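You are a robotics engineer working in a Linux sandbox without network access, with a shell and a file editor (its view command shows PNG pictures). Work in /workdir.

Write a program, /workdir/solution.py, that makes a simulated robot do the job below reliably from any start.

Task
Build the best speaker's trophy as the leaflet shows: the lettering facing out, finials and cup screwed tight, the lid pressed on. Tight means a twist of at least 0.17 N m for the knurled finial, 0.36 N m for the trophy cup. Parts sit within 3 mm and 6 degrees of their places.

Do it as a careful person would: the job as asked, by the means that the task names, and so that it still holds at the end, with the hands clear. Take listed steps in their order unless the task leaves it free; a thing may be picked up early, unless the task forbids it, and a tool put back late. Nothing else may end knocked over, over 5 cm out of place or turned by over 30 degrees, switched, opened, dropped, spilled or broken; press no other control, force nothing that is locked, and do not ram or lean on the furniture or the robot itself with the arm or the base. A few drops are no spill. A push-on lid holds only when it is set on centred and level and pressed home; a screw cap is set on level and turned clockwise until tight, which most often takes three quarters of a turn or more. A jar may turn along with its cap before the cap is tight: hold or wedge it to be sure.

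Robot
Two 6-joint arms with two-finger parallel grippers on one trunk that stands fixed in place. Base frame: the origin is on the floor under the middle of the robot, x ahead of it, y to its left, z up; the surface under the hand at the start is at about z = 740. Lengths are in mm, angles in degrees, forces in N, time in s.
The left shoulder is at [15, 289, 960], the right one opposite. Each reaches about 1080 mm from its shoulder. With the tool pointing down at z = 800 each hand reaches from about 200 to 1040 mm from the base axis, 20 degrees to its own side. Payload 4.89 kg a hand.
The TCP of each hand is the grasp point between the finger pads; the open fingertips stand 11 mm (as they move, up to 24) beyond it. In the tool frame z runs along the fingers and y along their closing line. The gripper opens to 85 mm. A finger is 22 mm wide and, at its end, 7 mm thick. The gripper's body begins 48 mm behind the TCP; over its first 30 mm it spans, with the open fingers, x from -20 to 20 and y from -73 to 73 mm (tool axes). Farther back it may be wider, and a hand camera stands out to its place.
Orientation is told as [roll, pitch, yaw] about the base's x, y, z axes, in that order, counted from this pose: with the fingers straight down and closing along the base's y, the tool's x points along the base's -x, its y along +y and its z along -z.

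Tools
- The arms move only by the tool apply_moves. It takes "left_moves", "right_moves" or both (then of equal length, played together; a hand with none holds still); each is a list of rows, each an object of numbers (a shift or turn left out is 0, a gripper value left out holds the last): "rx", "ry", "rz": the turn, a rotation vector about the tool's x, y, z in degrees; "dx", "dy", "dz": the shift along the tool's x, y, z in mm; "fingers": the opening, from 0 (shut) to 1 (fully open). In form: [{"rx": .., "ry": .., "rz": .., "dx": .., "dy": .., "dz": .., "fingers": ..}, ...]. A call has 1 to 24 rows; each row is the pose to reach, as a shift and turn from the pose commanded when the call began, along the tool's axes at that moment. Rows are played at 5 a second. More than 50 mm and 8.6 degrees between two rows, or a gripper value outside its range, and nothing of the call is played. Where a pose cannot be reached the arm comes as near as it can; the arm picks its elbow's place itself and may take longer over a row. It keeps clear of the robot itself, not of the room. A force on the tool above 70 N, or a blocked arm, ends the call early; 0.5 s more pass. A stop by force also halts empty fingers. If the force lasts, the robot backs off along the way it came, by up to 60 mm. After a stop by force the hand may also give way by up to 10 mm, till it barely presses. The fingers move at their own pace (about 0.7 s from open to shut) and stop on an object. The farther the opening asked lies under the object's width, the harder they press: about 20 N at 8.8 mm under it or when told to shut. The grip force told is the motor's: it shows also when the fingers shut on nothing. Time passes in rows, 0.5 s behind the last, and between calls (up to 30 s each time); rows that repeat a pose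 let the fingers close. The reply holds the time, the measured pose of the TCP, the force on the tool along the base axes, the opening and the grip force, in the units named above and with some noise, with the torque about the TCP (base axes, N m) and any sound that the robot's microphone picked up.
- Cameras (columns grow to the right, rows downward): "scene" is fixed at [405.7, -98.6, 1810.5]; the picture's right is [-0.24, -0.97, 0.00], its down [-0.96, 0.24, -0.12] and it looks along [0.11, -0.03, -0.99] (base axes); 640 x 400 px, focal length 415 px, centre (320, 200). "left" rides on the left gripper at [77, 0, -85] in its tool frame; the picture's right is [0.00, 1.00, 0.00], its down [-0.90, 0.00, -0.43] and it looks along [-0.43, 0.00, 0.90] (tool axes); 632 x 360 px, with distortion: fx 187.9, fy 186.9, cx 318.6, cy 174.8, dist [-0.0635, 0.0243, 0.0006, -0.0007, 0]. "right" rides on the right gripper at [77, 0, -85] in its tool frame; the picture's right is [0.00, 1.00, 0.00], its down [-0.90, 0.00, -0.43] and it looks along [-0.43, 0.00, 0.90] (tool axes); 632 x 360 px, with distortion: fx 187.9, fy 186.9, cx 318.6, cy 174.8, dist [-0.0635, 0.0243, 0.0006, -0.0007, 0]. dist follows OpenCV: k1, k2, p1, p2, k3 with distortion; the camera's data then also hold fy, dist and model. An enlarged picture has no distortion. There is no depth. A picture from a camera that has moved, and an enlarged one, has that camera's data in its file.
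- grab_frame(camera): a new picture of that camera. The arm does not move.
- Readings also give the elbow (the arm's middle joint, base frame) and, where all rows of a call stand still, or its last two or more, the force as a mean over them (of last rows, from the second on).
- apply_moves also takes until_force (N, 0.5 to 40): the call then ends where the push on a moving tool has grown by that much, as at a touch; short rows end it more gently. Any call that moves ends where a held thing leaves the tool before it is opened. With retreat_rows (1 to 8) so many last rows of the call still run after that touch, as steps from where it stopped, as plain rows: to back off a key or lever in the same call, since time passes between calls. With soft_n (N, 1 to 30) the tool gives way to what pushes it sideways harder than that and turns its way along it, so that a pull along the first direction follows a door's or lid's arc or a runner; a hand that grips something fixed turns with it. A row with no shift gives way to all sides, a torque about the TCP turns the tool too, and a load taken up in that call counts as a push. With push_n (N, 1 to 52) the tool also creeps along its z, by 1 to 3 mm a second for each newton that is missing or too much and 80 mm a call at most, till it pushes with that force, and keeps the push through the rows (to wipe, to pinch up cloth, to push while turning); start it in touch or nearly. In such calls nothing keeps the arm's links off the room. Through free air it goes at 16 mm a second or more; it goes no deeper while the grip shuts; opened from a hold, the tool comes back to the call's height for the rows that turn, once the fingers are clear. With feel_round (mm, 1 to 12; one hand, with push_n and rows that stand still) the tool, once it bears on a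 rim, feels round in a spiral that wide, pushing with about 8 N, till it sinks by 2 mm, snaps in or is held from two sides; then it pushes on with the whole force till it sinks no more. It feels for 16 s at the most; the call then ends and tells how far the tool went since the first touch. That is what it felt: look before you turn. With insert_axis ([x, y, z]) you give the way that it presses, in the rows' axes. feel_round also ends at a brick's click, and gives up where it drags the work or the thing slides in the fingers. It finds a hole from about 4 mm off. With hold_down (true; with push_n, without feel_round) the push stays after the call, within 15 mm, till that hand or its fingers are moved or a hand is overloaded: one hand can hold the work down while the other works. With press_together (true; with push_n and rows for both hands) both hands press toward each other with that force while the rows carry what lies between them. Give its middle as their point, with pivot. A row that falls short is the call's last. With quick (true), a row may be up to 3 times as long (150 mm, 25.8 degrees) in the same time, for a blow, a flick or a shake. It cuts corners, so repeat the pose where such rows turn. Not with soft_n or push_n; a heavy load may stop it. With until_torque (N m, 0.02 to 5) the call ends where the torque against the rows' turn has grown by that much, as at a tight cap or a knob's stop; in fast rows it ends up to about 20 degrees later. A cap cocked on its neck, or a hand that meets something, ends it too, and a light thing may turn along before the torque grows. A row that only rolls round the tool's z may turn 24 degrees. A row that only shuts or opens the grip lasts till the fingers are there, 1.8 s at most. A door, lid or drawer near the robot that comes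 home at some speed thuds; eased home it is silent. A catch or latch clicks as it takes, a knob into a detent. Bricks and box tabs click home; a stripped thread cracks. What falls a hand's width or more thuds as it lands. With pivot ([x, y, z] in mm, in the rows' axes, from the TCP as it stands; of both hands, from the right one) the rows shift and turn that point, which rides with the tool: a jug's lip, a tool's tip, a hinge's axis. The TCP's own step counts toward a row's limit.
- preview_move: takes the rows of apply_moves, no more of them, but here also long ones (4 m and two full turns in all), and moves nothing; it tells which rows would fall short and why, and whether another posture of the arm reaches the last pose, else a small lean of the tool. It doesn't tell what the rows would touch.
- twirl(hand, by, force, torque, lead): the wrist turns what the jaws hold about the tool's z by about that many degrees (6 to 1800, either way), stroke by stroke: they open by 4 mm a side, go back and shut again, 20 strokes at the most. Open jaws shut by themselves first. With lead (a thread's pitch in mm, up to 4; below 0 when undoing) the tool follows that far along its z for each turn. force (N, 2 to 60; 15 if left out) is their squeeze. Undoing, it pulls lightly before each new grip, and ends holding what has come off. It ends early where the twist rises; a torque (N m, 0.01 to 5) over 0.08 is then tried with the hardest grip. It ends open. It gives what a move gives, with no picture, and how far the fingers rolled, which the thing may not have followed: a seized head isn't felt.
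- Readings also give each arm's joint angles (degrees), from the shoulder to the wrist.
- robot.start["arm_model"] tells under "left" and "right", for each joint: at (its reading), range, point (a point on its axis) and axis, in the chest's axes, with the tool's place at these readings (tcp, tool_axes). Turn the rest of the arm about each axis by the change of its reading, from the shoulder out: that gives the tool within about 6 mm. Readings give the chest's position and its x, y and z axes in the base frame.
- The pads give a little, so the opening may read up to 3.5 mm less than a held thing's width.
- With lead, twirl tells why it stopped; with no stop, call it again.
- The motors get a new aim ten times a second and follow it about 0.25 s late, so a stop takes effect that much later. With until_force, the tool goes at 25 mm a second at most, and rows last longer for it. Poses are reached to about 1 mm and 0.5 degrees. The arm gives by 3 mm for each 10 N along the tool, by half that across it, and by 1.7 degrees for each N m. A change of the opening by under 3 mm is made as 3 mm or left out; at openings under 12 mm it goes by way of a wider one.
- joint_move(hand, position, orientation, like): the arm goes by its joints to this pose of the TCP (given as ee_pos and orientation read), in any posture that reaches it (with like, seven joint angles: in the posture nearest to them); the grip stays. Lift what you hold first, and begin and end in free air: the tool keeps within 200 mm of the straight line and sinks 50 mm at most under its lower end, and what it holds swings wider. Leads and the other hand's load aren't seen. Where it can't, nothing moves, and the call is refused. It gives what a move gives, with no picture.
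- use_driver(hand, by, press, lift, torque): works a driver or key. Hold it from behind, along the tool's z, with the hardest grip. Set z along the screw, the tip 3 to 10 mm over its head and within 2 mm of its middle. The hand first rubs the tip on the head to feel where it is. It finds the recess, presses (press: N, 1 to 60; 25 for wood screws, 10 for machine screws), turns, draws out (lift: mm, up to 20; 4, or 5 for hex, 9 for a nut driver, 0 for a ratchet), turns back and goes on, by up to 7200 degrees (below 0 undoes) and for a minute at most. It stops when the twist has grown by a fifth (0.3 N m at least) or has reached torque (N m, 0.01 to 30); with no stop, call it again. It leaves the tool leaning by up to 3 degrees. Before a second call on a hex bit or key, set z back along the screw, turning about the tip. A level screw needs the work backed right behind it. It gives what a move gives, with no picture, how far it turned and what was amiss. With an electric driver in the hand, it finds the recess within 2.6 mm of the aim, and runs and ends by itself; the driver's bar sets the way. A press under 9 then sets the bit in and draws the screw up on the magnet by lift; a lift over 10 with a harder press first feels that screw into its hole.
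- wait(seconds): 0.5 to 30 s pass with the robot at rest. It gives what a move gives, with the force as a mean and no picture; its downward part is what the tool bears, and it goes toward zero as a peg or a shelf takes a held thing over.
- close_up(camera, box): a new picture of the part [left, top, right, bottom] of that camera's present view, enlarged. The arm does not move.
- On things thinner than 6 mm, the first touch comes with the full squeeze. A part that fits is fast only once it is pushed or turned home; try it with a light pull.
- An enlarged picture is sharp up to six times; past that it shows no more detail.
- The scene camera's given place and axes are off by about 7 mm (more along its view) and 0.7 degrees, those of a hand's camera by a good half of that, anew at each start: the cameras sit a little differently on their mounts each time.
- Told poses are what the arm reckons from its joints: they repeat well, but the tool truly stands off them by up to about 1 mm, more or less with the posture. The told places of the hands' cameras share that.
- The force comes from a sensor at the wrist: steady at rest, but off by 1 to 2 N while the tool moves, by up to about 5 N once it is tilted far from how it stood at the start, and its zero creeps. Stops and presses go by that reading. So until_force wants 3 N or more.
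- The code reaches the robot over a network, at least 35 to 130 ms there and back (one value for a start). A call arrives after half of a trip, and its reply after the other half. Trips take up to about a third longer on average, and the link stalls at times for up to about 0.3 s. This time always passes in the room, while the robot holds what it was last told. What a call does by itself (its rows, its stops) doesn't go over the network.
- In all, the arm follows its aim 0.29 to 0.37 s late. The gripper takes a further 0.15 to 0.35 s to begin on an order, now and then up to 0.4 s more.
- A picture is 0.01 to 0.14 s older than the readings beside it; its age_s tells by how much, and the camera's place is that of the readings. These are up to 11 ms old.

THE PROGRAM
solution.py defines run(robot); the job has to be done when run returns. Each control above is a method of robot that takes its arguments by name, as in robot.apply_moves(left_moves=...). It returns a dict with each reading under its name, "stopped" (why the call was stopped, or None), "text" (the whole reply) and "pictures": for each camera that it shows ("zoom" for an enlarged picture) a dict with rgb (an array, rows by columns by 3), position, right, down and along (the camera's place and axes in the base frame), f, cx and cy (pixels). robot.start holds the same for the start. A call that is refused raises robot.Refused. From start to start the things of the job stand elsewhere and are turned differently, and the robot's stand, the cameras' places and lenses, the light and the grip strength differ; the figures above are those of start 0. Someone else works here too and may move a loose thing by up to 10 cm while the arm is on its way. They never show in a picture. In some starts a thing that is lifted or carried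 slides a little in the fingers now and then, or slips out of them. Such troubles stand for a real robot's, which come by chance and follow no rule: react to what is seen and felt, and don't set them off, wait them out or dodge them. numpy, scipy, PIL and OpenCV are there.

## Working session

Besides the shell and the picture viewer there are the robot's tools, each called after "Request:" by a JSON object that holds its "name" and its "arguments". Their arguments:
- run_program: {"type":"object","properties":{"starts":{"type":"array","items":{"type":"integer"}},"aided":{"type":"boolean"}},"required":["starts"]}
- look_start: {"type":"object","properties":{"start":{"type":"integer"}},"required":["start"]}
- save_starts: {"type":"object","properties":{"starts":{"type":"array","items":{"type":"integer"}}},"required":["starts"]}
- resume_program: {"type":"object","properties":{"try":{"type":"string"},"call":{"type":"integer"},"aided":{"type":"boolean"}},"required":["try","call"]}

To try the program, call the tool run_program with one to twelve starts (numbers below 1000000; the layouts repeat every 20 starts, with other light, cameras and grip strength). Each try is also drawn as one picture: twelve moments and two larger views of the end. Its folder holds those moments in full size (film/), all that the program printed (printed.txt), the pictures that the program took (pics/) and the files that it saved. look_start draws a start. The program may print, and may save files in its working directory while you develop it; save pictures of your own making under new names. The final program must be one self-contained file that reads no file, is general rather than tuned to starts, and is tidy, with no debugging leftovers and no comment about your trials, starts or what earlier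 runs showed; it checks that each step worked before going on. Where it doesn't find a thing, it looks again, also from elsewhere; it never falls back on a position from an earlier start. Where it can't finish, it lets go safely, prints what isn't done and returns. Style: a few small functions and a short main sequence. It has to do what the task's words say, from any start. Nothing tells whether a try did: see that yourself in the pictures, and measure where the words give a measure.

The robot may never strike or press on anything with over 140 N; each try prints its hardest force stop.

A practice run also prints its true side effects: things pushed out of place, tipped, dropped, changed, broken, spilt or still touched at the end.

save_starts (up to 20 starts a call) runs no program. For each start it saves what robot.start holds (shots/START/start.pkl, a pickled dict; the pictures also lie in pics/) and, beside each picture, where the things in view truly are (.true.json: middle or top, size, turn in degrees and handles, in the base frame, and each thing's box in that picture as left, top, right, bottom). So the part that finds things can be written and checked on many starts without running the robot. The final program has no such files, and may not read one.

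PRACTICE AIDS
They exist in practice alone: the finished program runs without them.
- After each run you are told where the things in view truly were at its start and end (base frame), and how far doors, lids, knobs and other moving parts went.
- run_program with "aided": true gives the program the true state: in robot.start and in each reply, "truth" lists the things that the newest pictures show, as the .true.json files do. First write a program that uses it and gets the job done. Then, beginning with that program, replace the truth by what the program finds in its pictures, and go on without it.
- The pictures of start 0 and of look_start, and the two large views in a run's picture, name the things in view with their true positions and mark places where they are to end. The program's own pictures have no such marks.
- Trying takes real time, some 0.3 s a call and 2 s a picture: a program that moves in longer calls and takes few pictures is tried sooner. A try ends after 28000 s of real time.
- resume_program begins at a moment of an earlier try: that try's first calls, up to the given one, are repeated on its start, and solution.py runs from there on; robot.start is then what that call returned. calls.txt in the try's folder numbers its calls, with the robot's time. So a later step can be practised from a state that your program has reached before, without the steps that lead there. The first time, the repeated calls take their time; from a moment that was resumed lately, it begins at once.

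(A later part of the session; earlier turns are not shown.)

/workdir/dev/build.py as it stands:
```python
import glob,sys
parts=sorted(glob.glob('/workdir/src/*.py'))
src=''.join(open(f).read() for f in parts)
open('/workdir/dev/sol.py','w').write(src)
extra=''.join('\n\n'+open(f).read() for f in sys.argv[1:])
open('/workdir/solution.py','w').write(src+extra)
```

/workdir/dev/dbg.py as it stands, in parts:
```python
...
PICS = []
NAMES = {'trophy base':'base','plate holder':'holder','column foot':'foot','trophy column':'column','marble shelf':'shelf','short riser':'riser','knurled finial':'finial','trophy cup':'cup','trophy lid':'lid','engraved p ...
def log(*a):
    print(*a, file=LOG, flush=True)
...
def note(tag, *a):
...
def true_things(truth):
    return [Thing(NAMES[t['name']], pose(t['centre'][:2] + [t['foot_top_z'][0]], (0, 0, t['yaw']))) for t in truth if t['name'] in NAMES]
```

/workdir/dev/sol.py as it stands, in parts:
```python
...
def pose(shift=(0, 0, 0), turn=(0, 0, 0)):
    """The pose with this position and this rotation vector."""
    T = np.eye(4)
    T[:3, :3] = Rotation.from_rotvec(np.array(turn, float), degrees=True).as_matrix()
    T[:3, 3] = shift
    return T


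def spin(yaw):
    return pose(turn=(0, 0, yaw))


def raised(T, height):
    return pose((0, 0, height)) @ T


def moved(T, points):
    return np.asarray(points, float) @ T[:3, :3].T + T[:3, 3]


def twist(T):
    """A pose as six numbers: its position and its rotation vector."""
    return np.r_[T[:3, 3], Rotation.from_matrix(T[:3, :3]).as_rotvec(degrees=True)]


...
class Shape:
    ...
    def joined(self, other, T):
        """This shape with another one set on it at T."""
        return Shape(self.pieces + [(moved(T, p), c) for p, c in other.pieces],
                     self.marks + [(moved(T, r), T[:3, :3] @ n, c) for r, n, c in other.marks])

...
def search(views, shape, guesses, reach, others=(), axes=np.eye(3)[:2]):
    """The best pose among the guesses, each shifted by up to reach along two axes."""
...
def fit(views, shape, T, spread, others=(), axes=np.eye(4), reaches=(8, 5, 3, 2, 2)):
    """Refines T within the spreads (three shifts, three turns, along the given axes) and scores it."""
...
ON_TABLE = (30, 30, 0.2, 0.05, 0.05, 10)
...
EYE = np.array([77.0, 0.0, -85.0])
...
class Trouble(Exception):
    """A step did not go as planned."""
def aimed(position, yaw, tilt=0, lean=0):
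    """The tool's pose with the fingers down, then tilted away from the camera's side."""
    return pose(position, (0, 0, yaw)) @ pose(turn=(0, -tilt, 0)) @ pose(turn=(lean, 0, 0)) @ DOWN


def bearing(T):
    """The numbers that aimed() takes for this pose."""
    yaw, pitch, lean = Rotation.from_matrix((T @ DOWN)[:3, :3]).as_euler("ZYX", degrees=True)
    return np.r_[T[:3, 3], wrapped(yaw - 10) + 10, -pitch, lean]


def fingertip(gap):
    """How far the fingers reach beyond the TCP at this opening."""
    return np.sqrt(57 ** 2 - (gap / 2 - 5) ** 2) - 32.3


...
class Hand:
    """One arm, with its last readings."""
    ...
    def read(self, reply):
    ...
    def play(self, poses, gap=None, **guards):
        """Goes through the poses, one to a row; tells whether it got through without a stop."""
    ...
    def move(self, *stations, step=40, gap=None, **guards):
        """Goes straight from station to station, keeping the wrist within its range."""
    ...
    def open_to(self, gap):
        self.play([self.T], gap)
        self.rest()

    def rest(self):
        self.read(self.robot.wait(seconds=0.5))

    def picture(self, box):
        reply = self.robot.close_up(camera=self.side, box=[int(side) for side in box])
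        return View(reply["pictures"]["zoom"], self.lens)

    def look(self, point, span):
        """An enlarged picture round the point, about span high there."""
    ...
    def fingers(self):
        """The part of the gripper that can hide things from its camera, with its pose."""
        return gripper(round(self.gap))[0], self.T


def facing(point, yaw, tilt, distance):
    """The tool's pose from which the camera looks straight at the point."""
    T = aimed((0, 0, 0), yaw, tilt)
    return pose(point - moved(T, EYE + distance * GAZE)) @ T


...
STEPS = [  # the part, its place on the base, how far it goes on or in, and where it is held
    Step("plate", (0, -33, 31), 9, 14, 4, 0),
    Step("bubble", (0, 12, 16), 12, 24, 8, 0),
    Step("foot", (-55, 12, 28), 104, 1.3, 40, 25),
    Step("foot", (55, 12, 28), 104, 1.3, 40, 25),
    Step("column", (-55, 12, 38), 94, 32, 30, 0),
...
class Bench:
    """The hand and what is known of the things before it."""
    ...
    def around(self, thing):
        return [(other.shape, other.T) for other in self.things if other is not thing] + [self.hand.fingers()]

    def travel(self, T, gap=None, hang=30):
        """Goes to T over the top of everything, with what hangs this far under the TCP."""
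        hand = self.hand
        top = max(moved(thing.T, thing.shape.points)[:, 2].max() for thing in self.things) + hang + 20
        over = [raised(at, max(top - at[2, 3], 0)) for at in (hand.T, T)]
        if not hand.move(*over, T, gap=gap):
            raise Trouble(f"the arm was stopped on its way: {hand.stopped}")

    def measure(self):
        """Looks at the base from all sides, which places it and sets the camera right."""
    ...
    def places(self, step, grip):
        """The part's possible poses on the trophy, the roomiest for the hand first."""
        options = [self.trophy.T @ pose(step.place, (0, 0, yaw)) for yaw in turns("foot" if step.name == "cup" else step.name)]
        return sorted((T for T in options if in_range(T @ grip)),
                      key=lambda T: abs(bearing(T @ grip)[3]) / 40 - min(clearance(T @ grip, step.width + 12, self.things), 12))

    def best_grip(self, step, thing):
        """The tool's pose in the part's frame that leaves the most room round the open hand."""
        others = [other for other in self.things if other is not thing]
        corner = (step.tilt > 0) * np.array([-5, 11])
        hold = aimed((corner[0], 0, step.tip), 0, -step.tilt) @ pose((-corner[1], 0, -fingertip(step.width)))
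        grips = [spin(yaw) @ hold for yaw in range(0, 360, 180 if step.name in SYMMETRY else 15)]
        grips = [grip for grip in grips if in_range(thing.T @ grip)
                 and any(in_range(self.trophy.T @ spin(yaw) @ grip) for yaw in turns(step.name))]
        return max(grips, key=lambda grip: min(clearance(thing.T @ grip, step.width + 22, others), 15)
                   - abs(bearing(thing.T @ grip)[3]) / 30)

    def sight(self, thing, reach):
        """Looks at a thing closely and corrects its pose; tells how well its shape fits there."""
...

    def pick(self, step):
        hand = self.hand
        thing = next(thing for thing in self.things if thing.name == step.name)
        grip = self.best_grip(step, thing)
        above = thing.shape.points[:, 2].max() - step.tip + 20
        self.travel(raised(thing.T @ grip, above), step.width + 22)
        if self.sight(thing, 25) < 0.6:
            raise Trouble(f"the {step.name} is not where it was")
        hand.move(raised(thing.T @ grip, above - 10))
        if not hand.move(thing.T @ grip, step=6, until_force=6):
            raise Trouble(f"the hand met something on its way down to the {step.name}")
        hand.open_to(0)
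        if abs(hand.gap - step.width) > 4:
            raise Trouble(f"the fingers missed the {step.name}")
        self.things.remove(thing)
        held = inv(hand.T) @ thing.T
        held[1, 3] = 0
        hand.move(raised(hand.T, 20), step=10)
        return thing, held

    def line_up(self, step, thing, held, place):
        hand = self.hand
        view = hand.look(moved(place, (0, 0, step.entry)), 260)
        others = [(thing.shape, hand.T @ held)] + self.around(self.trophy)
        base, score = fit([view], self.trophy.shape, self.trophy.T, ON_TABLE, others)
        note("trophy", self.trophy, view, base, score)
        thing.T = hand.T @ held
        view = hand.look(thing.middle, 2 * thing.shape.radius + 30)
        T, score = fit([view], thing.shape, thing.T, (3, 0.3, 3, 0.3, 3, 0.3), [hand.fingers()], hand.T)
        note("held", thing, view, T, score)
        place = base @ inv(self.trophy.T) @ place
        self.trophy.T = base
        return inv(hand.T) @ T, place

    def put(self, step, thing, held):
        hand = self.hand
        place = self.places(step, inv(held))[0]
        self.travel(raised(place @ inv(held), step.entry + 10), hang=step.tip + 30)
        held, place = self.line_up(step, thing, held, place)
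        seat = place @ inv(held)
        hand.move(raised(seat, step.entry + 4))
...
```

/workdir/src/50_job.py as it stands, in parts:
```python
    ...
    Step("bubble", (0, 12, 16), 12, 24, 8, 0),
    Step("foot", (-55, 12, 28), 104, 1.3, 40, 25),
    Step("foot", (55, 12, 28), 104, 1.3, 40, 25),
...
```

```bash
cd /workdir && python3 - <<'EOF'
s=open('src/50_job.py').read()
s=s.replace("np.array([-5, 11])","np.array([5, 11])").replace("pose((-corner[1], 0, -fingertip","pose((corner[1], 0, -fingertip")
a=s.index("    def pick(self, step):")
s=s[:a]+'''    def pick(self, step):
        hand = self.hand
        thing = next(thing for thing in self.things if thing.name == step.name)
        grip = self.best_grip(step, thing)
        above = thing.shape.points[:, 2].max() - step.tip + 12
        self.travel(raised(thing.T @ grip, above), step.width + 22)
        if self.sight(thing, 25) < 0.6:
            raise Trouble(f"the {step.name} is not where it was")
        hand.move(raised(thing.T @ grip, above - 5))
        if not hand.move(thing.T @ grip, step=6, until_force=6):
            raise Trouble(f"the hand met something on its way down to the {step.name}")
        hand.open_to(0)
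        if abs(hand.gap - step.width) > 4:
            raise Trouble(f"the fingers missed the {step.name}")
        self.things.remove(thing)
        held = inv(hand.T) @ thing.T
        held[1, 3] = 0
        self.in_hand(thing, held)
        if not hand.move(raised(hand.T, 30), step=15):
            raise Trouble(f"the {step.name} slipped")
        self.in_hand(thing, held)
        return thing, held

    def in_hand(self, thing, held):
        """The part's pose in the tool frame, from a picture."""
        hand = self.hand
        thing.T = hand.T @ held
        view = hand.look(thing.middle - (0, 0, 8), 1.6 * thing.shape.radius + 40)
        others = [hand.fingers()] + ([(self.trophy.shape, self.trophy.T)])
        T0, score0 = fit([view], thing.shape, thing.T, (1.5, 1, 0.3, 0.2, 0.2, 0.2), others, hand.T)
        note("heldtight", thing, view, T0, score0)
        guesses = [hand.T @ pose((0, 0, 20), (0, tilt, 0)) @ pose((0, 0, -12)) @ held for tilt in range(-12, 13, 3)]
        T = search([view], thing.shape, guesses, 16, others, hand.T[:3, [0, 2]].T * [[0.5], [1]])
        T, score = fit([view], thing.shape, T, (3, 1, 3, 0.3, 3, 0.3), others, hand.T)
        note("heldfree", thing, view, T, score)
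        change = twist(inv(T0) @ T)
        return inv(hand.T) @ (T if score > score0 + 0.05 or abs(change[2]) > 4 else T0)

    def line_up(self, step, thing, held, place):
        hand = self.hand
        held = self.in_hand(thing, held)
        view = hand.look(moved(self.trophy.T, (0, 0, step.place[2] * 0.7)), 190)
        others = [(thing.shape, hand.T @ held)] + self.around(self.trophy)
        base, score = fit([view], self.trophy.shape, self.trophy.T, ON_TABLE, others)
        note("trophy", self.trophy, view, base, score)
        place = base @ inv(self.trophy.T) @ place
        self.trophy.T = base
        return held, place

    def put(self, step, thing, held):
        hand = self.hand
        place = self.places(step, inv(held))[0]
        if not hand.move(raised(hand.T, 0)) or hand.gap < step.width - 4:
            raise Trouble("lost")
        self.travel(raised(place @ inv(held), step.entry + (12 if step.tilt else 25)), hang=step.tip + 40)
        if hand.gap < step.width - 4:
            raise Trouble("lost")
        held, place = self.line_up(step, thing, held, place)
        seat = place @ inv(held)
        if not hand.move(raised(seat, step.entry + 4), step=6, until_force=6):
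            note("early", hand.T[2, 3] - seat[2, 3])
        if step.name in ("finial", "cup", "lid"):
            hand.move(raised(seat, -3), step=1.5, until_force=4)
            note("set on", hand.T[2, 3] - seat[2, 3])
        elif not hand.move(raised(seat, step.entry - 5), step=1.5, until_force=8):
            note("blocked", hand.T[2, 3] - seat[2, 3])
            hand.play([hand.T] * 3, push_n=8, feel_round=4)
            note("felt", hand.T[2, 3] - seat[2, 3])
            hand.move(raised(hand.T, seat[2, 3] - hand.T[2, 3]), step=4, until_force=6)
        else:
            if step.entry > 15:
                hand.move(raised(seat, 5), step=6, until_force=8)
            hand.move(raised(seat, 0.3), step=1.5, until_force=5)
            note("seated", hand.T[2, 3] - seat[2, 3])
        return place

    def let_go(self, step, thing, place):
        hand = self.hand
        hand.open_to(step.width + 14)
        hand.play([raised(hand.T, 30), raised(hand.T, 60)])
        self.trophy.shape = self.trophy.shape.joined(thing.shape, inv(self.trophy.T) @ place)
'''
s=s.replace('''key=lambda T: abs(bearing(T @ grip)[3]) / 40 - min(''','''key=lambda T: abs(bearing(T @ grip)[3] - 140 * (step.name in ("finial", "cup"))) / 40 - min(''')
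open('src/50_job.py','w').write(s)
EOF
cat > dev/x2.py <<'EOF'
import random
def survey_pics(hand):
    hand.move(aimed((465, -120, 1200), 0, 5), gap=85); hand.rest(); hand.picture([128, 10, 508, 224])
    for x, y, tilt in ((420, -340, -20), (690, -340, -5), (690, 50, -5), (420, 50, -20)):
        hand.move(facing(np.array([x, y, 760]), 0, tilt, 520)); hand.rest(); hand.picture([208, 104, 428, 228])

def own_screw(hand, step, torque, push):
    for stroke in range(4):
        total = 0
        while hand.roll < 170 - 40:
            n = int(min(170 - hand.roll, 96) / 12)
            ok = hand.play([hand.T @ spin(12 * i) for i in range(1, n + 1)], push_n=push, until_torque=torque)
            total += 12 * n
            if not ok:
                hand.rest()
                return True
        hand.open_to(step.width + 14 if step.name != 'cup' else 85)
        z = hand.T[2, 3]
        back = 180 if step.name == 'cup' else 288
        if step.name == 'cup': hand.play([raised(hand.T, 30)])
        hand.play([hand.T @ spin(-back * i / 14) for i in range(1, 15)])
        if step.name == 'cup': hand.play([raised(hand.T, (z - hand.T[2, 3]) * i / 5) for i in (1, 2, 3, 4, 5, 5)], until_force=6)
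        hand.open_to(0)

def run(robot):
    Hand(robot, 'left').move(aimed((380, 470, 1100), 0))
    hand = Hand(robot, 'right'); bench = Bench(hand)
    survey_pics(hand)
    bench.things = true_things(robot.start['truth'])
    bench.trophy = [t for t in bench.things if t.name == 'base'][0]
    bench.measure()
    log('mount', twist(hand.lens.mount), hand.lens.scale, bench.table)
    for k, step in enumerate(STEPS):
        log('=====', step)
        for attempt in range(3):
            try:
                thing, held = bench.pick(step)
                place = bench.put(step, thing, held)
                break
            except Trouble as e:
                print(step.name, e); log('TROUBLE', e)
                hand.move(raised(hand.T, 100), gap=85)
                survey_pics(hand)
                seen = PICS[-5]['truth']
                log('truth', [(t['name'], t['centre'], t['tilt'], t['foot_top_z']) for t in seen if NAMES.get(t['name']) == step.name])
                loose = [t for t in seen if t['foot_top_z'][0] < 748 and t['name'] != 'trophy base' and t['tilt'] < 5]
                bench.things = [bench.trophy] + true_things(loose)
                if not any(t.name == step.name for t in bench.things): return
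        else:
            return
        if k == 7:
            own_screw(hand, step, 0.24, 5)
        if k == 8:
            for i in range(2):
                r = hand.read(robot.twirl(hand='right', by=720, force=25, torque=0.24, lead=1))
                if r['stopped'] or 'twist' in r['text']: break
        if k == 10:
            own_screw(hand, step, 0.48, 10)
            hand.open_to(85)
        if k == 11:
            hand.open_to(70); hand.play([raised(hand.T, 35), raised(hand.T, 70)]); hand.open_to(0)
            hand.move(raised(hand.T, -40), step=1.5, until_force=5)
            for f in (10, 20, 30, 40, 48):
                hand.play([hand.T] * 5, push_n=f)
            hand.play([raised(hand.T, 30)])
        bench.let_go(step, thing, place)
        if k in (7, 8, 10):
            y = hand.roll - 30
            hand.play([hand.T @ spin(-y * i / 14) for i in range(1, 15)])
        pickle.dump(dict(things=[(t.name, t.T) for t in bench.things], lens=hand.lens.__dict__, table=bench.table), open(f'state{k}.pkl', 'wb'))
    hand.move(raised(hand.T, 60), gap=85)
    point = moved(bench.trophy.T, (0, 0, 130))
    for side in ((-80, 25, 350), (0, 25, 350), (80, 25, 350)):
        hand.move(facing(point, *side)); hand.look(point, 300)
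EOF
cd dev && python3 build.py dbg.py x2.py && python3 -c "
from sol import *
np.set_printoptions(precision=2,suppress=True)
corner=np.array([5,11]); hold = aimed((corner[0], 0, 1.3), 0, -25) @ pose((corner[1], 0, -fingertip(40)))
print(moved(hold,[[11,0,fingertip(40)],[-11,0,fingertip(40)],EYE]), moved(inv(hold),[[0,0,104],[0,0,70],[0,0,80]]))
"
```

```text
[[-14.94   0.    10.6 ]
 [  5.     0.     1.3 ]
 [-29.24   0.   136.09]] [[ 36.93   0.   -68.27]
 [ 22.57   0.   -37.46]
 [ 26.79   0.   -46.52]]
```

```bash
cd /workdir && sed -i 's/104, 1.3, 40, 25/104, 1.3, 40, 28/' src/50_job.py && python3 dev/build.py dev/dbg.py dev/x2.py && python3 -m pyflakes solution.py 2>/dev/null | head
```

```text
(no output)
```

Request:
{"name": "run_program", "arguments": {"starts": [20,21,22,23,24,25], "aided": true}}

```text
start 20: the program ran to its end; ended at 137 s after 92 calls; force stops 0; side effects: none; picture: runs/009_start20/film.png
truly, at the start (base frame, mm): trophy base middle [630.0, -146.0, 806.0], turned -80.0 degrees; engraved plate middle [754.0, -150.0, 761.0], turned -85.0 degrees; speech bubble middle [761.0, -232.0, 771.0], turned -85.0 degrees; column foot middle [454.0, -45.0, 745.0], turned 59.0 degrees; trophy column middle [458.0, 41.0, 774.0], turned 145.0 degrees; column foot middle [471.0, -154.0, 745.0], turned 67.0 degrees; trophy column middle [591.0, 126.0, 774.0], turned 146.0 degrees; marble shelf middle [721.0, 67.0, 762.0], turned 122.0 degrees; short riser middle [650.0, -294.0, 751.0], turned -70.0 degrees; knurled finial middle [678.0, -384.0, 753.0], turned -76.0 degrees; knurled finial middle [499.0, -414.0, 753.0], turned 44.0 degrees; trophy cup middle [624.0, -507.0, 769.0], turned -18.0 degrees; trophy lid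 middle [562.0, -312.0, 769.0], turned 46.0 degrees; plate holder middle [757.0, -182.0, 748.0], turned -85.0 degrees
truly, at the end (base frame, mm): trophy base middle [630.0, -146.0, 806.0], turned -80.0 degrees; engraved plate middle [754.0, -150.0, 761.0], turned -85.0 degrees; speech bubble middle [761.0, -232.0, 771.0], turned -85.0 degrees; column foot middle [454.0, -45.0, 745.0], turned 59.0 degrees; trophy column middle [458.0, 41.0, 774.0], turned 145.0 degrees; column foot middle [471.0, -154.0, 745.0], turned 67.0 degrees; trophy column middle [591.0, 126.0, 774.0], turned 146.0 degrees; marble shelf middle [721.0, 67.0, 762.0], turned 122.0 degrees; short riser middle [650.0, -294.0, 751.0], turned -70.0 degrees; knurled finial middle [678.0, -384.0, 753.0], turned -76.0 degrees; knurled finial middle [499.0, -414.0, 753.0], turned 44.0 degrees; trophy cup middle [624.0, -507.0, 769.0], turned -18.0 degrees; trophy lid middle [562.0, -312.0, 769.0], turned 46.0 degrees
plate the plate is not where it was
plate the plate is not where it was
plate the plate is not where it was

start 21: the program ran to its end; ended at 780 s after 427 calls; force stops 0; side effects: none; picture: runs/009_start21/film.png
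truly, at the start (base frame, mm): trophy base middle [555.0, -111.0, 806.0], turned 117.0 degrees; engraved plate middle [677.0, -71.0, 761.0], turned -85.0 degrees; speech bubble middle [684.0, -152.0, 771.0], turned -85.0 degrees; column foot middle [467.0, 105.0, 745.0], turned -85.0 degrees; trophy column middle [422.0, 2.0, 774.0], turned 146.0 degrees; column foot middle [568.0, 73.0, 745.0], turned -77.0 degrees; trophy column middle [430.0, -229.0, 774.0], turned -8.0 degrees; marble shelf middle [722.0, 74.0, 762.0], turned -92.0 degrees; short riser middle [595.0, -325.0, 751.0], turned 54.0 degrees; knurled finial middle [540.0, -382.0, 753.0], turned -16.0 degrees; knurled finial middle [702.0, -242.0, 753.0], turned 84.0 degrees; trophy cup middle [356.0, -151.0, 769.0], turned 160.0 degrees; trophy lid middle [664.0, -307.0, 769.0], turned -176.0 degrees; plate holder middle [680.0, -102.0, 748.0], turned -85.0 degrees; leaflet middle [875.0, -77.0, 873.0], turned -92.0 degrees
truly, at the end (base frame, mm): trophy base middle [555.0, -110.0, 806.0], turned 116.0 degrees; engraved plate middle [578.0, -81.0, 794.0], turned 116.0 degrees; speech bubble middle [523.0, -104.0, 772.0], turned 42.0 degrees; column foot middle [569.0, -165.0, 773.0], turned -135.0 degrees; trophy column middle [568.0, -164.0, 812.0], turned 116.0 degrees; column foot middle [519.0, -66.0, 781.0], turned -102.0 degrees; trophy column middle [519.0, -66.0, 820.0], turned -34.0 degrees; marble shelf middle [545.0, -117.0, 873.0], turned 116.0 degrees; short riser middle [544.0, -117.0, 874.0], turned 61.0 degrees; knurled finial middle [568.0, -165.0, 874.0], turned -82.0 degrees; knurled finial middle [520.0, -67.0, 880.0], turned -153.0 degrees; trophy cup middle [546.0,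 -119.0, 915.0], turned -142.0 degrees; trophy lid middle [549.0, -124.0, 970.0], turned 177.0 degrees; plate holder middle [680.0, -102.0, 748.0], turned -85.0 degrees

start 22: the program ran to its end; ended at 131 s after 92 calls; force stops 0; side effects: none; picture: runs/009_start22/film.png
truly, at the start (base frame, mm): trophy base middle [457.0, -81.0, 806.0], turned -3.0 degrees; engraved plate middle [647.0, -78.0, 761.0], turned -87.0 degrees; speech bubble middle [651.0, -160.0, 771.0], turned -87.0 degrees; column foot middle [434.0, -173.0, 745.0], turned -15.0 degrees; trophy column middle [337.0, 60.0, 774.0], turned -169.0 degrees; column foot middle [582.0, -236.0, 745.0], turned 8.0 degrees; trophy column middle [502.0, 22.0, 774.0], turned 163.0 degrees; marble shelf middle [653.0, 44.0, 762.0], turned 11.0 degrees; short riser middle [468.0, -270.0, 751.0], turned 169.0 degrees; knurled finial middle [641.0, -236.0, 753.0], turned 133.0 degrees; knurled finial middle [354.0, -227.0, 753.0], turned -177.0 degrees; trophy cup middle [569.0, -318.0, 769.0], turned -159.0 degrees; trophy lid middle [612.0, -418.0, 769.0], turned -135.0 degrees; plate holder middle [648.0, -110.0, 748.0], turned -87.0 degrees; leaflet middle [863.0, -83.0, 873.0], turned -95.0 degrees
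truly, at the end (base frame, mm): trophy base middle [457.0, -81.0, 806.0], turned -3.0 degrees; engraved plate middle [647.0, -78.0, 761.0], turned -87.0 degrees; speech bubble middle [651.0, -160.0, 771.0], turned -87.0 degrees; column foot middle [434.0, -173.0, 745.0], turned -15.0 degrees; trophy column middle [337.0, 60.0, 774.0], turned -169.0 degrees; column foot middle [582.0, -236.0, 745.0], turned 8.0 degrees; trophy column middle [502.0, 22.0, 774.0], turned 163.0 degrees; marble shelf middle [653.0, 44.0, 762.0], turned 11.0 degrees; short riser middle [468.0, -270.0, 751.0], turned 169.0 degrees; knurled finial middle [641.0, -236.0, 753.0], turned 133.0 degrees; knurled finial middle [354.0, -227.0, 753.0], turned -177.0 degrees; trophy cup middle [569.0, -318.0, 769.0], turned -159.0 degrees; trophy lid middle [612.0, -418.0, 769.0], turned -135.0 degrees
plate the plate is not where it was
plate the plate is not where it was
plate the plate is not where it was

start 23: the program crashed; ended at 130 s after 87 calls; force stops 0; side effects: none; picture: runs/009_start23/film.png
truly, at the start (base frame, mm): trophy base middle [569.0, -177.0, 806.0], turned 85.0 degrees; engraved plate middle [689.0, -124.0, 761.0], turned -93.0 degrees; speech bubble middle [685.0, -206.0, 771.0], turned -93.0 degrees; column foot middle [625.0, 180.0, 745.0], turned 143.0 degrees; trophy column middle [698.0, -25.0, 774.0], turned -24.0 degrees; column foot middle [529.0, 56.0, 745.0], turned 108.0 degrees; trophy column middle [636.0, 86.0, 774.0], turned -48.0 degrees; marble shelf middle [351.0, -18.0, 762.0], turned -98.0 degrees; short riser middle [466.0, -239.0, 751.0], turned -1.0 degrees; knurled finial middle [404.0, -307.0, 753.0], turned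 -61.0 degrees; knurled finial middle [431.0, 42.0, 753.0], turned 101.0 degrees; trophy cup middle [618.0, -330.0, 769.0], turned 162.0 degrees; trophy lid middle [334.0, -269.0, 769.0], turned -82.0 degrees; plate holder middle [688.0, -156.0, 748.0], turned -93.0 degrees
truly, at the end (base frame, mm): trophy base middle [569.0, -177.0, 806.0], turned 85.0 degrees; engraved plate middle [602.0, -180.0, 788.0], turned 85.0 degrees; speech bubble middle [557.0, -176.0, 783.0], turned 86.0 degrees; column foot middle [625.0, 180.0, 745.0], turned 143.0 degrees; trophy column middle [698.0, -25.0, 774.0], turned -24.0 degrees; column foot middle [529.0, 56.0, 745.0], turned 108.0 degrees; trophy column middle [636.0, 86.0, 774.0], turned -48.0 degrees; marble shelf middle [351.0, -18.0, 762.0], turned -98.0 degrees; short riser middle [466.0, -239.0, 751.0], turned -1.0 degrees; knurled finial middle [404.0, -307.0, 753.0], turned -61.0 degrees; knurled finial middle [431.0, 42.0, 753.0], turned 101.0 degrees; trophy cup middle [618.0, -330.0, 769.0], turned 162.0 degrees; trophy lid middle [334.0, -269.0, 769.0], turned -82.0 degrees; plate holder middle [688.0, -156.0, 748.0], turned -93.0 degrees; leaflet middle [872.0, -107.0, 873.0], turned -90.0 degrees
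Traceback (most recent call last):
  File "solution.py", line 788, in run
    thing, held = bench.pick(step)
                  ~~~~~~~~~~^^^^^^
  File "solution.py", line 628, in pick
    self.travel(raised(thing.T @ grip, above), step.width + 22)
    ~~~~~~~~~~~^^^^^^^^^^^^^^^^^^^^^^^^^^^^^^^^^^^^^^^^^^^^^^^^
  File "solution.py", line 579, in travel
    if not hand.move(*over, T, gap=gap):
           ~~~~~~~~~^^^^^^^^^^^^^^^^^^^
  File "solution.py", line 484, in move
    return self.play(poses + poses[-1:], gap, **guards)
           ~~~~~~~~~^^^^^^^^^^^^^^^^^^^^^^^^^^^^^^^^^^^
  File "solution.py", line 472, in play
    self.read(self.robot.apply_moves(**{self.side + "_moves": rows}, **guards))
              ~~~~~~~~~~~~~~~~~~~~~~^^^^^^^^^^^^^^^^^^^^^^^^^^^^^^^^^^^^^^^^^^
Refused: row 1 steps farther than a row can; nothing moved

start 24: the program ran to its end; ended at 751 s after 415 calls; force stops 0; side effects: none; picture: runs/009_start24/film.png
truly, at the start (base frame, mm): trophy base middle [494.0, -102.0, 806.0], turned -163.0 degrees; engraved plate middle [681.0, -35.0, 761.0], turned -92.0 degrees; speech bubble middle [678.0, -117.0, 771.0], turned -92.0 degrees; column foot middle [611.0, 17.0, 745.0], turned -173.0 degrees; trophy column middle [514.0, 92.0, 774.0], turned 107.0 degrees; column foot middle [491.0, 156.0, 745.0], turned 59.0 degrees; trophy column middle [383.0, 54.0, 774.0], turned 79.0 degrees; marble shelf middle [636.0, 91.0, 762.0], turned 0.0 degrees; short riser middle [538.0, -218.0, 751.0], turned 24.0 degrees; knurled finial middle [445.0, -325.0, 753.0], turned -105.0 degrees; knurled finial middle [568.0, -331.0, 753.0], turned -174.0 degrees; trophy cup middle [743.0, -404.0, 769.0], turned -177.0 degrees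; trophy lid middle [655.0, -261.0, 769.0], turned -72.0 degrees; plate holder middle [679.0, -67.0, 748.0], turned -92.0 degrees; leaflet middle [855.0, -42.0, 873.0], turned -87.0 degrees
truly, at the end (base frame, mm): trophy base middle [489.0, -121.0, 806.0], turned 132.0 degrees; engraved plate middle [511.0, -98.0, 792.0], turned 132.0 degrees; speech bubble middle [607.0, -152.0, 744.0], turned 172.0 degrees; column foot middle [517.0, -169.0, 773.0], turned -135.0 degrees; trophy column middle [517.0, -170.0, 812.0], turned 126.0 degrees; column foot middle [443.0, -88.0, 773.0], turned -95.0 degrees; trophy column middle [443.0, -87.0, 812.0], turned 17.0 degrees; marble shelf middle [473.0, 17.0, 762.0], turned -154.0 degrees; short riser middle [639.0, -82.0, 757.0], turned -121.0 degrees; knurled finial middle [380.0, 133.0, 753.0], turned 159.0 degrees; knurled finial middle [443.0, -88.0, 873.0], turned -165.0 degrees; trophy cup middle [485.0, -137.0, 797.0], turned 48.0 degrees; trophy lid middle [571.0, -91.0, 758.0], turned -135.0 degrees; plate holder middle [680.0, -67.0, 748.0], turned -92.0 degrees

start 25: the program ran to its end; ended at 458 s after 320 calls; force stops 0; side effects: none; picture: runs/009_start25/film.png
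truly, at the start (base frame, mm): trophy base middle [514.0, -181.0, 806.0], turned -162.0 degrees; engraved plate middle [685.0, -214.0, 761.0], turned -74.0 degrees; speech bubble middle [708.0, -293.0, 771.0], turned -74.0 degrees; column foot middle [470.0, -340.0, 745.0], turned -85.0 degrees; trophy column middle [413.0, -37.0, 774.0], turned 27.0 degrees; column foot middle [637.0, 21.0, 745.0], turned 82.0 degrees; trophy column middle [441.0, 74.0, 774.0], turned -83.0 degrees; marble shelf middle [708.0, -35.0, 762.0], turned -89.0 degrees; short riser middle [414.0, -421.0, 751.0], turned -31.0 degrees; knurled finial middle [618.0, -290.0, 753.0], turned 5.0 degrees; knurled finial middle [328.0, -389.0, 753.0], turned 155.0 degrees; trophy cup middle [556.0, -427.0, 769.0], turned 126.0 degrees; trophy lid middle [664.0, -473.0, 769.0], turned 50.0 degrees; plate holder middle [694.0, -245.0, 748.0], turned -74.0 degrees; leaflet middle [878.0, -185.0, 873.0], turned -92.0 degrees
truly, at the end (base frame, mm): trophy base middle [514.0, -181.0, 806.0], turned -162.0 degrees; engraved plate middle [506.0, -151.0, 788.0], turned -162.0 degrees; speech bubble middle [531.0, -188.0, 785.0], turned -166.0 degrees; column foot middle [571.0, -175.0, 805.0], turned -117.0 degrees; trophy column middle [571.0, -176.0, 844.0], turned 14.0 degrees; column foot middle [466.0, -209.0, 773.0], turned 62.0 degrees; trophy column middle [466.0, -209.0, 812.0], turned -82.0 degrees; marble shelf middle [520.0, -90.0, 798.0], turned -77.0 degrees; short riser middle [414.0, -421.0, 751.0], turned -31.0 degrees; knurled finial middle [571.0, -172.0, 891.0], turned -100.0 degrees; knurled finial middle [328.0, -386.0, 753.0], turned 156.0 degrees; trophy cup middle [556.0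, -427.0, 769.0], turned 126.0 degrees; trophy lid middle [664.0, -473.0, 769.0], turned 50.0 degrees; lamp reflector middle [513.0, 663.0, 748.0], turned 180.0 degrees
finial the fingers missed the finial
finial the fingers missed the finial
finial the fingers missed the finial
```

```bash
cd /workdir; cat > dev/brief.sh <<'EOF'
#!/bin/bash
# brief log: notes and events only
grep -E '#|=====|mount|!!|TROUBLE' $1/log.txt | sed -E 's/\.jpg score//; s/ at \[[^]]*\]//; s/Step\(name=//; s/, place.*//; s/ +/ /g; s/delta //' | cut -c1-${2:-170}
EOF
chmod +x dev/brief.sh; dev/brief.sh runs/009_start21 220; dev/brief.sh runs/009_start20 | head -4;  dev/brief.sh runs/009_start22 | head -4
```

```text
mount [-4.17 -3.14 -5.24 -0.39 0.1 -0.18] 1.0016455832352649 740.0726954395336
===== 'plate'
 # n001_sight_plate 0.91 [-0.53 -0.68 0. 0. 0. 0.22]
 # n002_heldtight_plate 0.85 [ 0.31 -1.01 -0.01 0.13 0.01 0.1 ]
 # n003_heldfree_plate 0.88 [ 11.88 -0.55 -15.91 0.04 -12.08 0.03]
 # n004_heldtight_plate 0.93 [ 0.08 -1.06 -0.02 0.15 0.01 0.09]
 # n005_heldfree_plate 0.93 [ 4.58 -0.59 -15.36 0.18 3.67 0.15]
 # n006_heldtight_plate 0.84 [ 0.08 1.11 0.01 0.09 -0.02 0.34]
 # n007_heldfree_plate 0.82 [-6.27 1.11 8.15 0.4 11.76 0.63]
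 # n008_trophy_base 0.90 [-0.68 -0.17 0.07 -0.01 -0.01 -0.03]
t84.8 585.1 -96.1 816.0 116.3 11.4 -0.1 g4.1/38 F -0.3 0.4 -0.1 Q -0.04 0.02 0.01 j-102 !! stopped in row 4 TOUCH
 # blocked 13.018904776188492
t97.5 580.2 -86.5 815.6 116.7 11.3 -0.3 g4.1/38 F -2.7 -2.9 6.8 Q -0.27 0.17 -0.02 j-101 !! the right tool went since the first touch: [-5.1, 9.6, -0.4]
 # felt 12.618904776188515
t98.6 580.2 -86.7 815.4 116.8 11.8 -0.5 g4.1/38 F -0.6 0.1 -0.4 Q 0.01 0.07 -0.02 j-102 !! stopped in row 3 TOUCH
===== 'bubble'
 # n009_sight_bubble 0.94 [-0.01 -0.32 -0.03 0.01 0. 0.36]
 # n010_heldtight_bubble 0.91 [ 0.63 -1.5 -0.03 0.04 -0.03 -0.04]
 # n011_heldfree_bubble 0.87 [ 13.24 -1.32 -8.06 -0.04 -11.9 -0.04]
 # n012_heldtight_bubble 0.90 [-0.03 -1.28 -0.1 0.05 -0.03 -0.04]
 # n013_heldfree_bubble 0.87 [ 13.58 -1.09 -5.14 0.1 -12. -0.08]
 # n014_heldtight_bubble 0.93 [ 0.78 -0.21 -0.03 0.06 -0.03 -0.03]
 # n015_heldfree_bubble 0.91 [ 5.96 -0.07 -8.44 -0.15 -0.81 0.21]
 # n016_trophy_base 0.75 [ 0.43 -0. -0. 0.02 -0. 0.09]
t140.3 547.2 -121.4 816.4 116.9 -0.9 0.4 g8.0/42 F 0.2 0.1 1.0 Q -0.02 0.01 0.02 j-98 !! stopped in row 6 TOUCH
 # seated 3.2652566484210865
===== 'foot'
 # n017_sight_foot 0.95 [ 0.73 -0.73 -0.03 0. 0. -1.58]
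 # n018_heldtight_foot 0.88 [ 0.54 -0.1 0.04 0.02 -0.01 -0. ]
 # n019_heldfree_foot 0.88 [ 0.53 -0.27 -0.2 -6.6 -0.01 -0.01]
 # n020_heldtight_foot 0.88 [ 0.83 -0.35 0.2 0.02 -0. -0. ]
 # n021_heldfree_foot 0.86 [ 0.86 -0.16 -0.03 2.22 -0.01 0. ]
 # n022_heldtight_foot 0.91 [ 1.2 -0.22 -0.21 -0.02 0.01 0. ]
 # n023_heldfree_foot 0.93 [ 1.15 -0.28 -0.84 -4.1 -0.02 0.09]
 # n024_trophy_base 0.61 [ 0.41 0.46 0. -0.01 0. -0.06]
t174.6 573.4 -169.5 883.4 -48.1 -28.1 -0.4 g40.0/42 F 0.7 -0.4 -2.8 Q 0.16 0.22 0.00 j48 !! stopped in row 4 TOUCH
t181.7 573.5 -169.6 844.6 -47.9 -27.6 -0.1 g40.0/42 F 0.0 -0.4 -3.3 Q 0.14 0.22 0.01 j48 !! stopped in row 9 TOUCH
 # seated 49.89476949043717
===== 'foot'
 # n025_sight_foot 0.95 [ 0.39 -0.92 -0.01 -0. 0. 0.67]
 # n026_heldtight_foot 0.90 [ 0.63 -0.29 0.07 -0. 0.01 0. ]
 # n027_heldfree_foot 0.88 [ 0.67 -0.26 0.04 0.68 -0.18 0.01]
 # n028_heldtight_foot 0.90 [ 0.19 -0.24 0.01 0.01 -0. -0. ]
 # n029_heldfree_foot 0.85 [ 0.35 0.41 -1. 4.98 -1.33 0.03]
 # n030_heldtight_foot 0.82 [ 0.9 -0.23 -0.43 -0.02 0.01 -0. ]
 # n031_heldfree_foot 0.84 [ 0.6 -0.29 -1.41 -4.81 1.23 -0.02]
 # n032_trophy_base 0.68 [ 0.18 -0.68 0.05 -0. -0. -0.09]
t212.8 525.5 -69.9 883.6 -33.4 -28.0 -0.6 g38.4/42 F -2.6 -3.1 0.3 Q 0.14 0.37 0.00 j45 !! stopped in row 4 TOUCH
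t214.0 525.4 -70.0 883.6 -33.3 -27.9 -0.3 g38.4/42 F 0.2 -1.4 -1.3 Q 0.21 0.27 -0.03 j45 !! stopped in row 3 TOUCH
 # seated 88.62027765912319
t215.3 526.1 -69.6 883.8 -33.3 -27.9 -0.3 g53.6/0 F 0.6 -0.7 -2.9 Q 0.19 0.22 -0.02 j45 !! heard: thud
===== 'column'
 # n033_sight_column 0.89 [ 0.56 1.09 -0.07 0. 0.01 0.5 ]
 # n034_heldtight_column 0.67 [-0.46 0.6 -0.05 -0.02 0.12 0. ]
 # n035_heldfree_column 0.70 [-0.86 0.28 -1.14 0.43 -0.81 0.01]
 # n036_heldtight_column 0.68 [-0.55 0.21 -0.15 -0.05 0.08 -0. ]
 # n037_heldfree_column 0.71 [-0.89 -0.02 -1.14 0.38 -0.79 0.01]
 # n038_heldtight_column 0.79 [-0.42 0.58 -0.11 0.04 -0.13 0. ]
 # n039_heldfree_column 0.84 [-0.64 0.47 -0.97 0.41 -0.87 0. ]
 # n040_trophy_base 0.62 [-0.28 0.98 -0.03 -0.01 -0. 0.14]
 # seated 0.14356572976248572
===== 'column'
 # n041_sight_column 0.91 [-0.13 -0.63 -0.04 -0. -0.01 1.98]
 # n042_heldtight_column 0.75 [ 0.08 -0.24 -0.03 0.02 -0.11 -0. ]
 # n043_heldfree_column 0.76 [ 0.41 -0.05 -0.97 -0.15 0.89 -0.01]
 # n044_heldtight_column 0.72 [ 0.2 -0.34 -0.21 0.07 -0.15 0. ]
 # n045_heldfree_column 0.75 [ 2.06 0.19 -6.02 -1.85 6.82 0. ]
 # n046_heldtight_column 0.75 [ 0.48 -0.66 -0.25 0.12 -0.01 0. ]
 # n047_heldfree_column 0.79 [ 1. -0.39 -1.42 -0.02 0.95 -0.1 ]
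 # n048_trophy_base 0.60 [-0.52 -0.8 -0.08 -0.01 -0.01 -0.06]
t285.3 519.5 -66.7 842.1 -18.2 0.2 -0.1 g29.3/42 F -0.8 -0.2 0.7 Q 0.00 -0.06 0.01 j42 !! stopped in row 16 TOUCH
t286.5 519.5 -66.7 842.1 -18.2 0.2 -0.1 g29.3/42 F -0.3 -0.6 0.7 Q 0.05 -0.04 0.02 j42 !! stopped in row 3 TOUCH
 # seated 7.76458013509091
===== 'shelf'
 # n049_sight_shelf 0.95 [ 0.03 -0.02 0.11 -0. 0. 0.81]
 # n050_heldtight_shelf 0.96 [ 0.44 -0.35 0.49 -0.06 -0.06 0.01]
 # n051_heldfree_shelf 0.96 [ 0.54 -0.4 1.9 -0.1 0.17 0.09]
 # n052_heldtight_shelf 0.89 [-0.29 -0.83 0.28 -0.06 -0.03 -0.01]
 # n053_heldfree_shelf 0.90 [-0.27 -0.9 1.4 -0.13 0.24 0.07]
 # n054_heldtight_shelf 0.86 [ 0.42 0.41 0.4 -0.03 -0.04 0.04]
 # n055_heldfree_shelf 0.85 [ 0.22 0.66 1.92 0.01 -0.22 0.06]
 # n056_trophy_base 0.79 [ 0.66 0.28 0. 0. -0. -0.02]
t326.5 544.8 -116.2 873.9 -63.2 -0.0 0.3 g51.9/41 F -0.4 0.4 -0.6 Q 0.01 0.01 0.02 j82 !! stopped in row 6 TOUCH
 # seated 5.900027235570519
===== 'finial'
 # n057_sight_finial 0.91 [-0.56 -0.36 -0.03 0. -0. -1.14]
 # n058_heldtight_finial 0.84 [ 0.57 -0.62 -0.1 0. -0. -0. ]
 # n059_heldfree_finial 0.80 [ 0.26 -0.71 2.25 2.5 -9.34 0. ]
 # n060_heldtight_finial 0.79 [-0.08 -0.5 -0.24 0. -0.02 0. ]
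 # n061_heldfree_finial 0.79 [ 0.54 -0.12 -3.25 -2.67 10.05 0. ]
 # n062_heldtight_finial 0.75 [ 0.9 0.29 -0.09 0. -0.01 -0. ]
 # n063_heldfree_finial 0.79 [ 1.36 0.44 -0.48 0.32 -0.81 -0.1 ]
 # n064_trophy_base 0.81 [-0.09 -0.51 0.02 0.01 0.02 -0.16]
t361.2 569.0 -166.6 890.7 131.3 -0.2 0.1 g23.9/41 F -0.4 0.2 0.3 Q -0.05 -0.05 0.01 j-118 !! stopped in row 10 TOUCH
 # set on 7.964643229266699
t410.9 569.0 -166.3 883.7 74.8 0.1 0.6 g24.8/42 F 0.1 -0.3 0.5 Q 0.00 -0.09 -0.09 j-62 !! stopped in row 6 the torque grew by the amount asked
===== 'finial'
 # n065_sight_finial 0.92 [-0.51 0.5 -0.03 -0. -0. 0.9 ]
 # n066_heldtight_finial 0.83 [ 0.09 -0.31 -0.16 0. -0.01 -0. ]
 # n067_heldfree_finial 0.83 [ 0.51 -1. -0.29 -4.81 -2.79 0.01]
 # n068_heldtight_finial 0.79 [ 0.18 -0.3 -0.15 -0. -0. -0. ]
 # n069_heldfree_finial 0.76 [ 0.52 -0.84 0.45 -6.66 -3.87 0.01]
 # n070_heldtight_finial 0.69 [ 0.82 -1.01 -0.09 0. -0. -0. ]
 # n071_heldfree_finial 0.73 [ 1.1 -1.46 -0.19 -2.33 -1.12 0. ]
 # n072_trophy_base 0.74 [-1.3 -0.37 0.05 0. -0.01 -0.19]
t450.0 521.2 -68.7 894.8 131.6 0.1 -0.4 g24.8/42 F -0.7 0.0 0.9 Q -0.04 -0.10 0.00 j-108 !! stopped in row 10 TOUCH
 # set on 11.275385869506408
t493.9 519.3 -67.9 896.1 -48.2 -0.2 0.3 g37.9/0 F -0.2 0.2 0.0 Q -0.05 -0.04 0.01 j72 !! fingers rolled: 720.0 | strokes: 5
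t547.6 518.9 -68.1 903.3 -48.2 -0.1 0.7 g37.2/0 F -0.8 0.4 0.0 Q -0.06 -0.12 0.00 j72 !! fingers rolled: 720.0 | strokes: 5
===== 'riser'
 # n073_sight_riser 0.86 [-0.88 0.22 -0.01 -0.01 -0. 0.16]
 # n074_heldtight_riser 0.80 [-0.11 -0.17 -0.28 -0.16 -0.09 -0. ]
 # n075_heldfree_riser 0.83 [ 0.41 -1.32 0.48 -10.88 -6.34 0.05]
 # n076_heldtight_riser 0.75 [-0.05 -0.83 -0.3 0.1 -0.02 -0. ]
 # n077_heldfree_riser 0.86 [ 0.21 -1.64 0.79 -10.96 -6.37 0.05]
 # n078_heldtight_riser 0.73 [-0.3 -0.9 -0.16 -0.12 -0.03 -0. ]
 # n079_heldfree_riser 0.83 [ 0.06 -2.19 0.52 -10.99 -6.38 0.04]
 # n080_trophy_base 0.53 [ 1.25 -0.54 0.06 0. 0.01 -1.46]
t582.0 549.7 -114.5 923.7 -4.9 -11.7 -0.1 g34.0/42 F -0.4 -0.6 -0.4 Q 0.09 -0.03 -0.01 j21 !! stopped in row 5 TOUCH
 # early 40.62636872478333
t583.5 549.9 -114.5 923.7 -4.9 -11.7 -0.2 g34.0/42 F -0.4 -0.9 0.3 Q 0.08 -0.03 -0.01 j21 !! stopped in row 5 TOUCH
 # blocked 40.62636872478333
t591.8 549.7 -118.2 911.8 -4.9 -11.2 -0.5 g34.0/42 F 0.6 -1.0 0.3 Q 0.08 -0.03 0.00 j21 !! the right tool went since the first touch: [0.2, -3.6, -11.7] | stopped in row 3 it sank and bears again, or is held from two sid
 # felt 28.726368724783242
t592.9 550.3 -117.9 911.6 -4.9 -11.1 -0.5 g34.0/42 F 1.1 -0.7 0.4 Q 0.14 -0.06 -0.03 j21 !! stopped in row 3 TOUCH
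===== 'cup'
 # n081_sight_cup 0.84 [ 0.71 0.48 0.02 -0. 0.01 0.17]
 # n082_heldtight_cup 0.79 [-0.14 0.7 0.23 -0.21 0.1 0.02]
 # n083_heldfree_cup 0.78 [-0.17 0.57 0.29 -0.37 0.19 0.01]
 # n084_heldtight_cup 0.75 [-0.31 0.52 0.02 -0.23 0.07 0.05]
 # n085_heldfree_cup 0.77 [-0.49 0.39 -0.06 -0.39 0.19 0.05]
 # n086_heldtight_cup 0.75 [-0.96 0.02 0.23 -0.18 0.1 0.02]
 # n087_heldfree_cup 0.75 [ 0.08 -0.01 -1.6 -0.18 -3.14 0.06]
 # n088_trophy_base 0.81 [-0.13 1.02 0.08 -0.01 -0. 1.6 ]
t629.1 544.5 -116.2 948.3 131.4 0.3 -0.2 g52.8/41 F -0.4 0.2 0.9 Q -0.03 -0.07 0.02 j-113 !! stopped in row 4 TOUCH
 # set on 17.52342623635525
===== 'lid'
 # n089_sight_lid 0.89 [ 0.55 0.14 0.02 -0. 0.01 -0.33]
 # n090_heldtight_lid 0.87 [-0.19 0.47 0.22 -0.02 0.1 -0. ]
 # n091_heldfree_lid 0.85 [-0.09 0.46 0.86 -0.07 0.99 0. ]
 # n092_heldtight_lid 0.85 [-0.38 0.48 0.1 -0.01 0.14 -0. ]
 # n093_heldfree_lid 0.87 [-0.52 0.46 0.45 -0.08 1.05 -0. ]
 # n094_heldtight_lid 0.76 [-0.16 0.62 0.07 -0.03 0.12 -0. ]
 # n095_heldfree_lid 0.75 [-0.33 0.6 0.22 -0.08 0.88 -0. ]
 # n096_trophy_base 0.45 [-0.19 -0.79 0.04 0.01 -0.01 -1.03]
t741.0 544.9 -115.2 968.6 -3.9 0.1 0.1 g54.7/42 F -0.5 0.1 0.6 Q -0.03 -0.09 0.01 j22 !! stopped in row 5 TOUCH
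 # early 15.427836184390799
t742.3 544.9 -115.2 968.6 -3.9 -0.0 0.1 g54.7/42 F -0.6 0.1 0.6 Q -0.01 -0.09 0.02 j22 !! stopped in row 4 TOUCH
 # set on 15.427836184390799
t752.8 545.0 -114.7 1017.6 -3.9 0.1 0.1 g0.0/28 F -0.3 0.6 0.6 Q -0.08 -0.04 0.02 j22 !! stopped in row 18 TOUCH
mount [ 0.4 -2.68 5.2 0.18 0.03 -0.23] 0.9935314969755994 740.3332179098865
===== 'plate'
 # n001_sight_plate 0.52 [-13.96 -16.11 -0. -0. 0. -0.23]
TROUBLE the plate is not where it was
mount [ 1.66 -0.01 4.59 -0.09 -0.08 0.27] 0.9936612249855057 740.4808125730312
===== 'plate'
 # n001_sight_plate 0.28 [ 24.49 -16.82 0. -0. 0. -8.06]
TROUBLE the plate is not where it was
```

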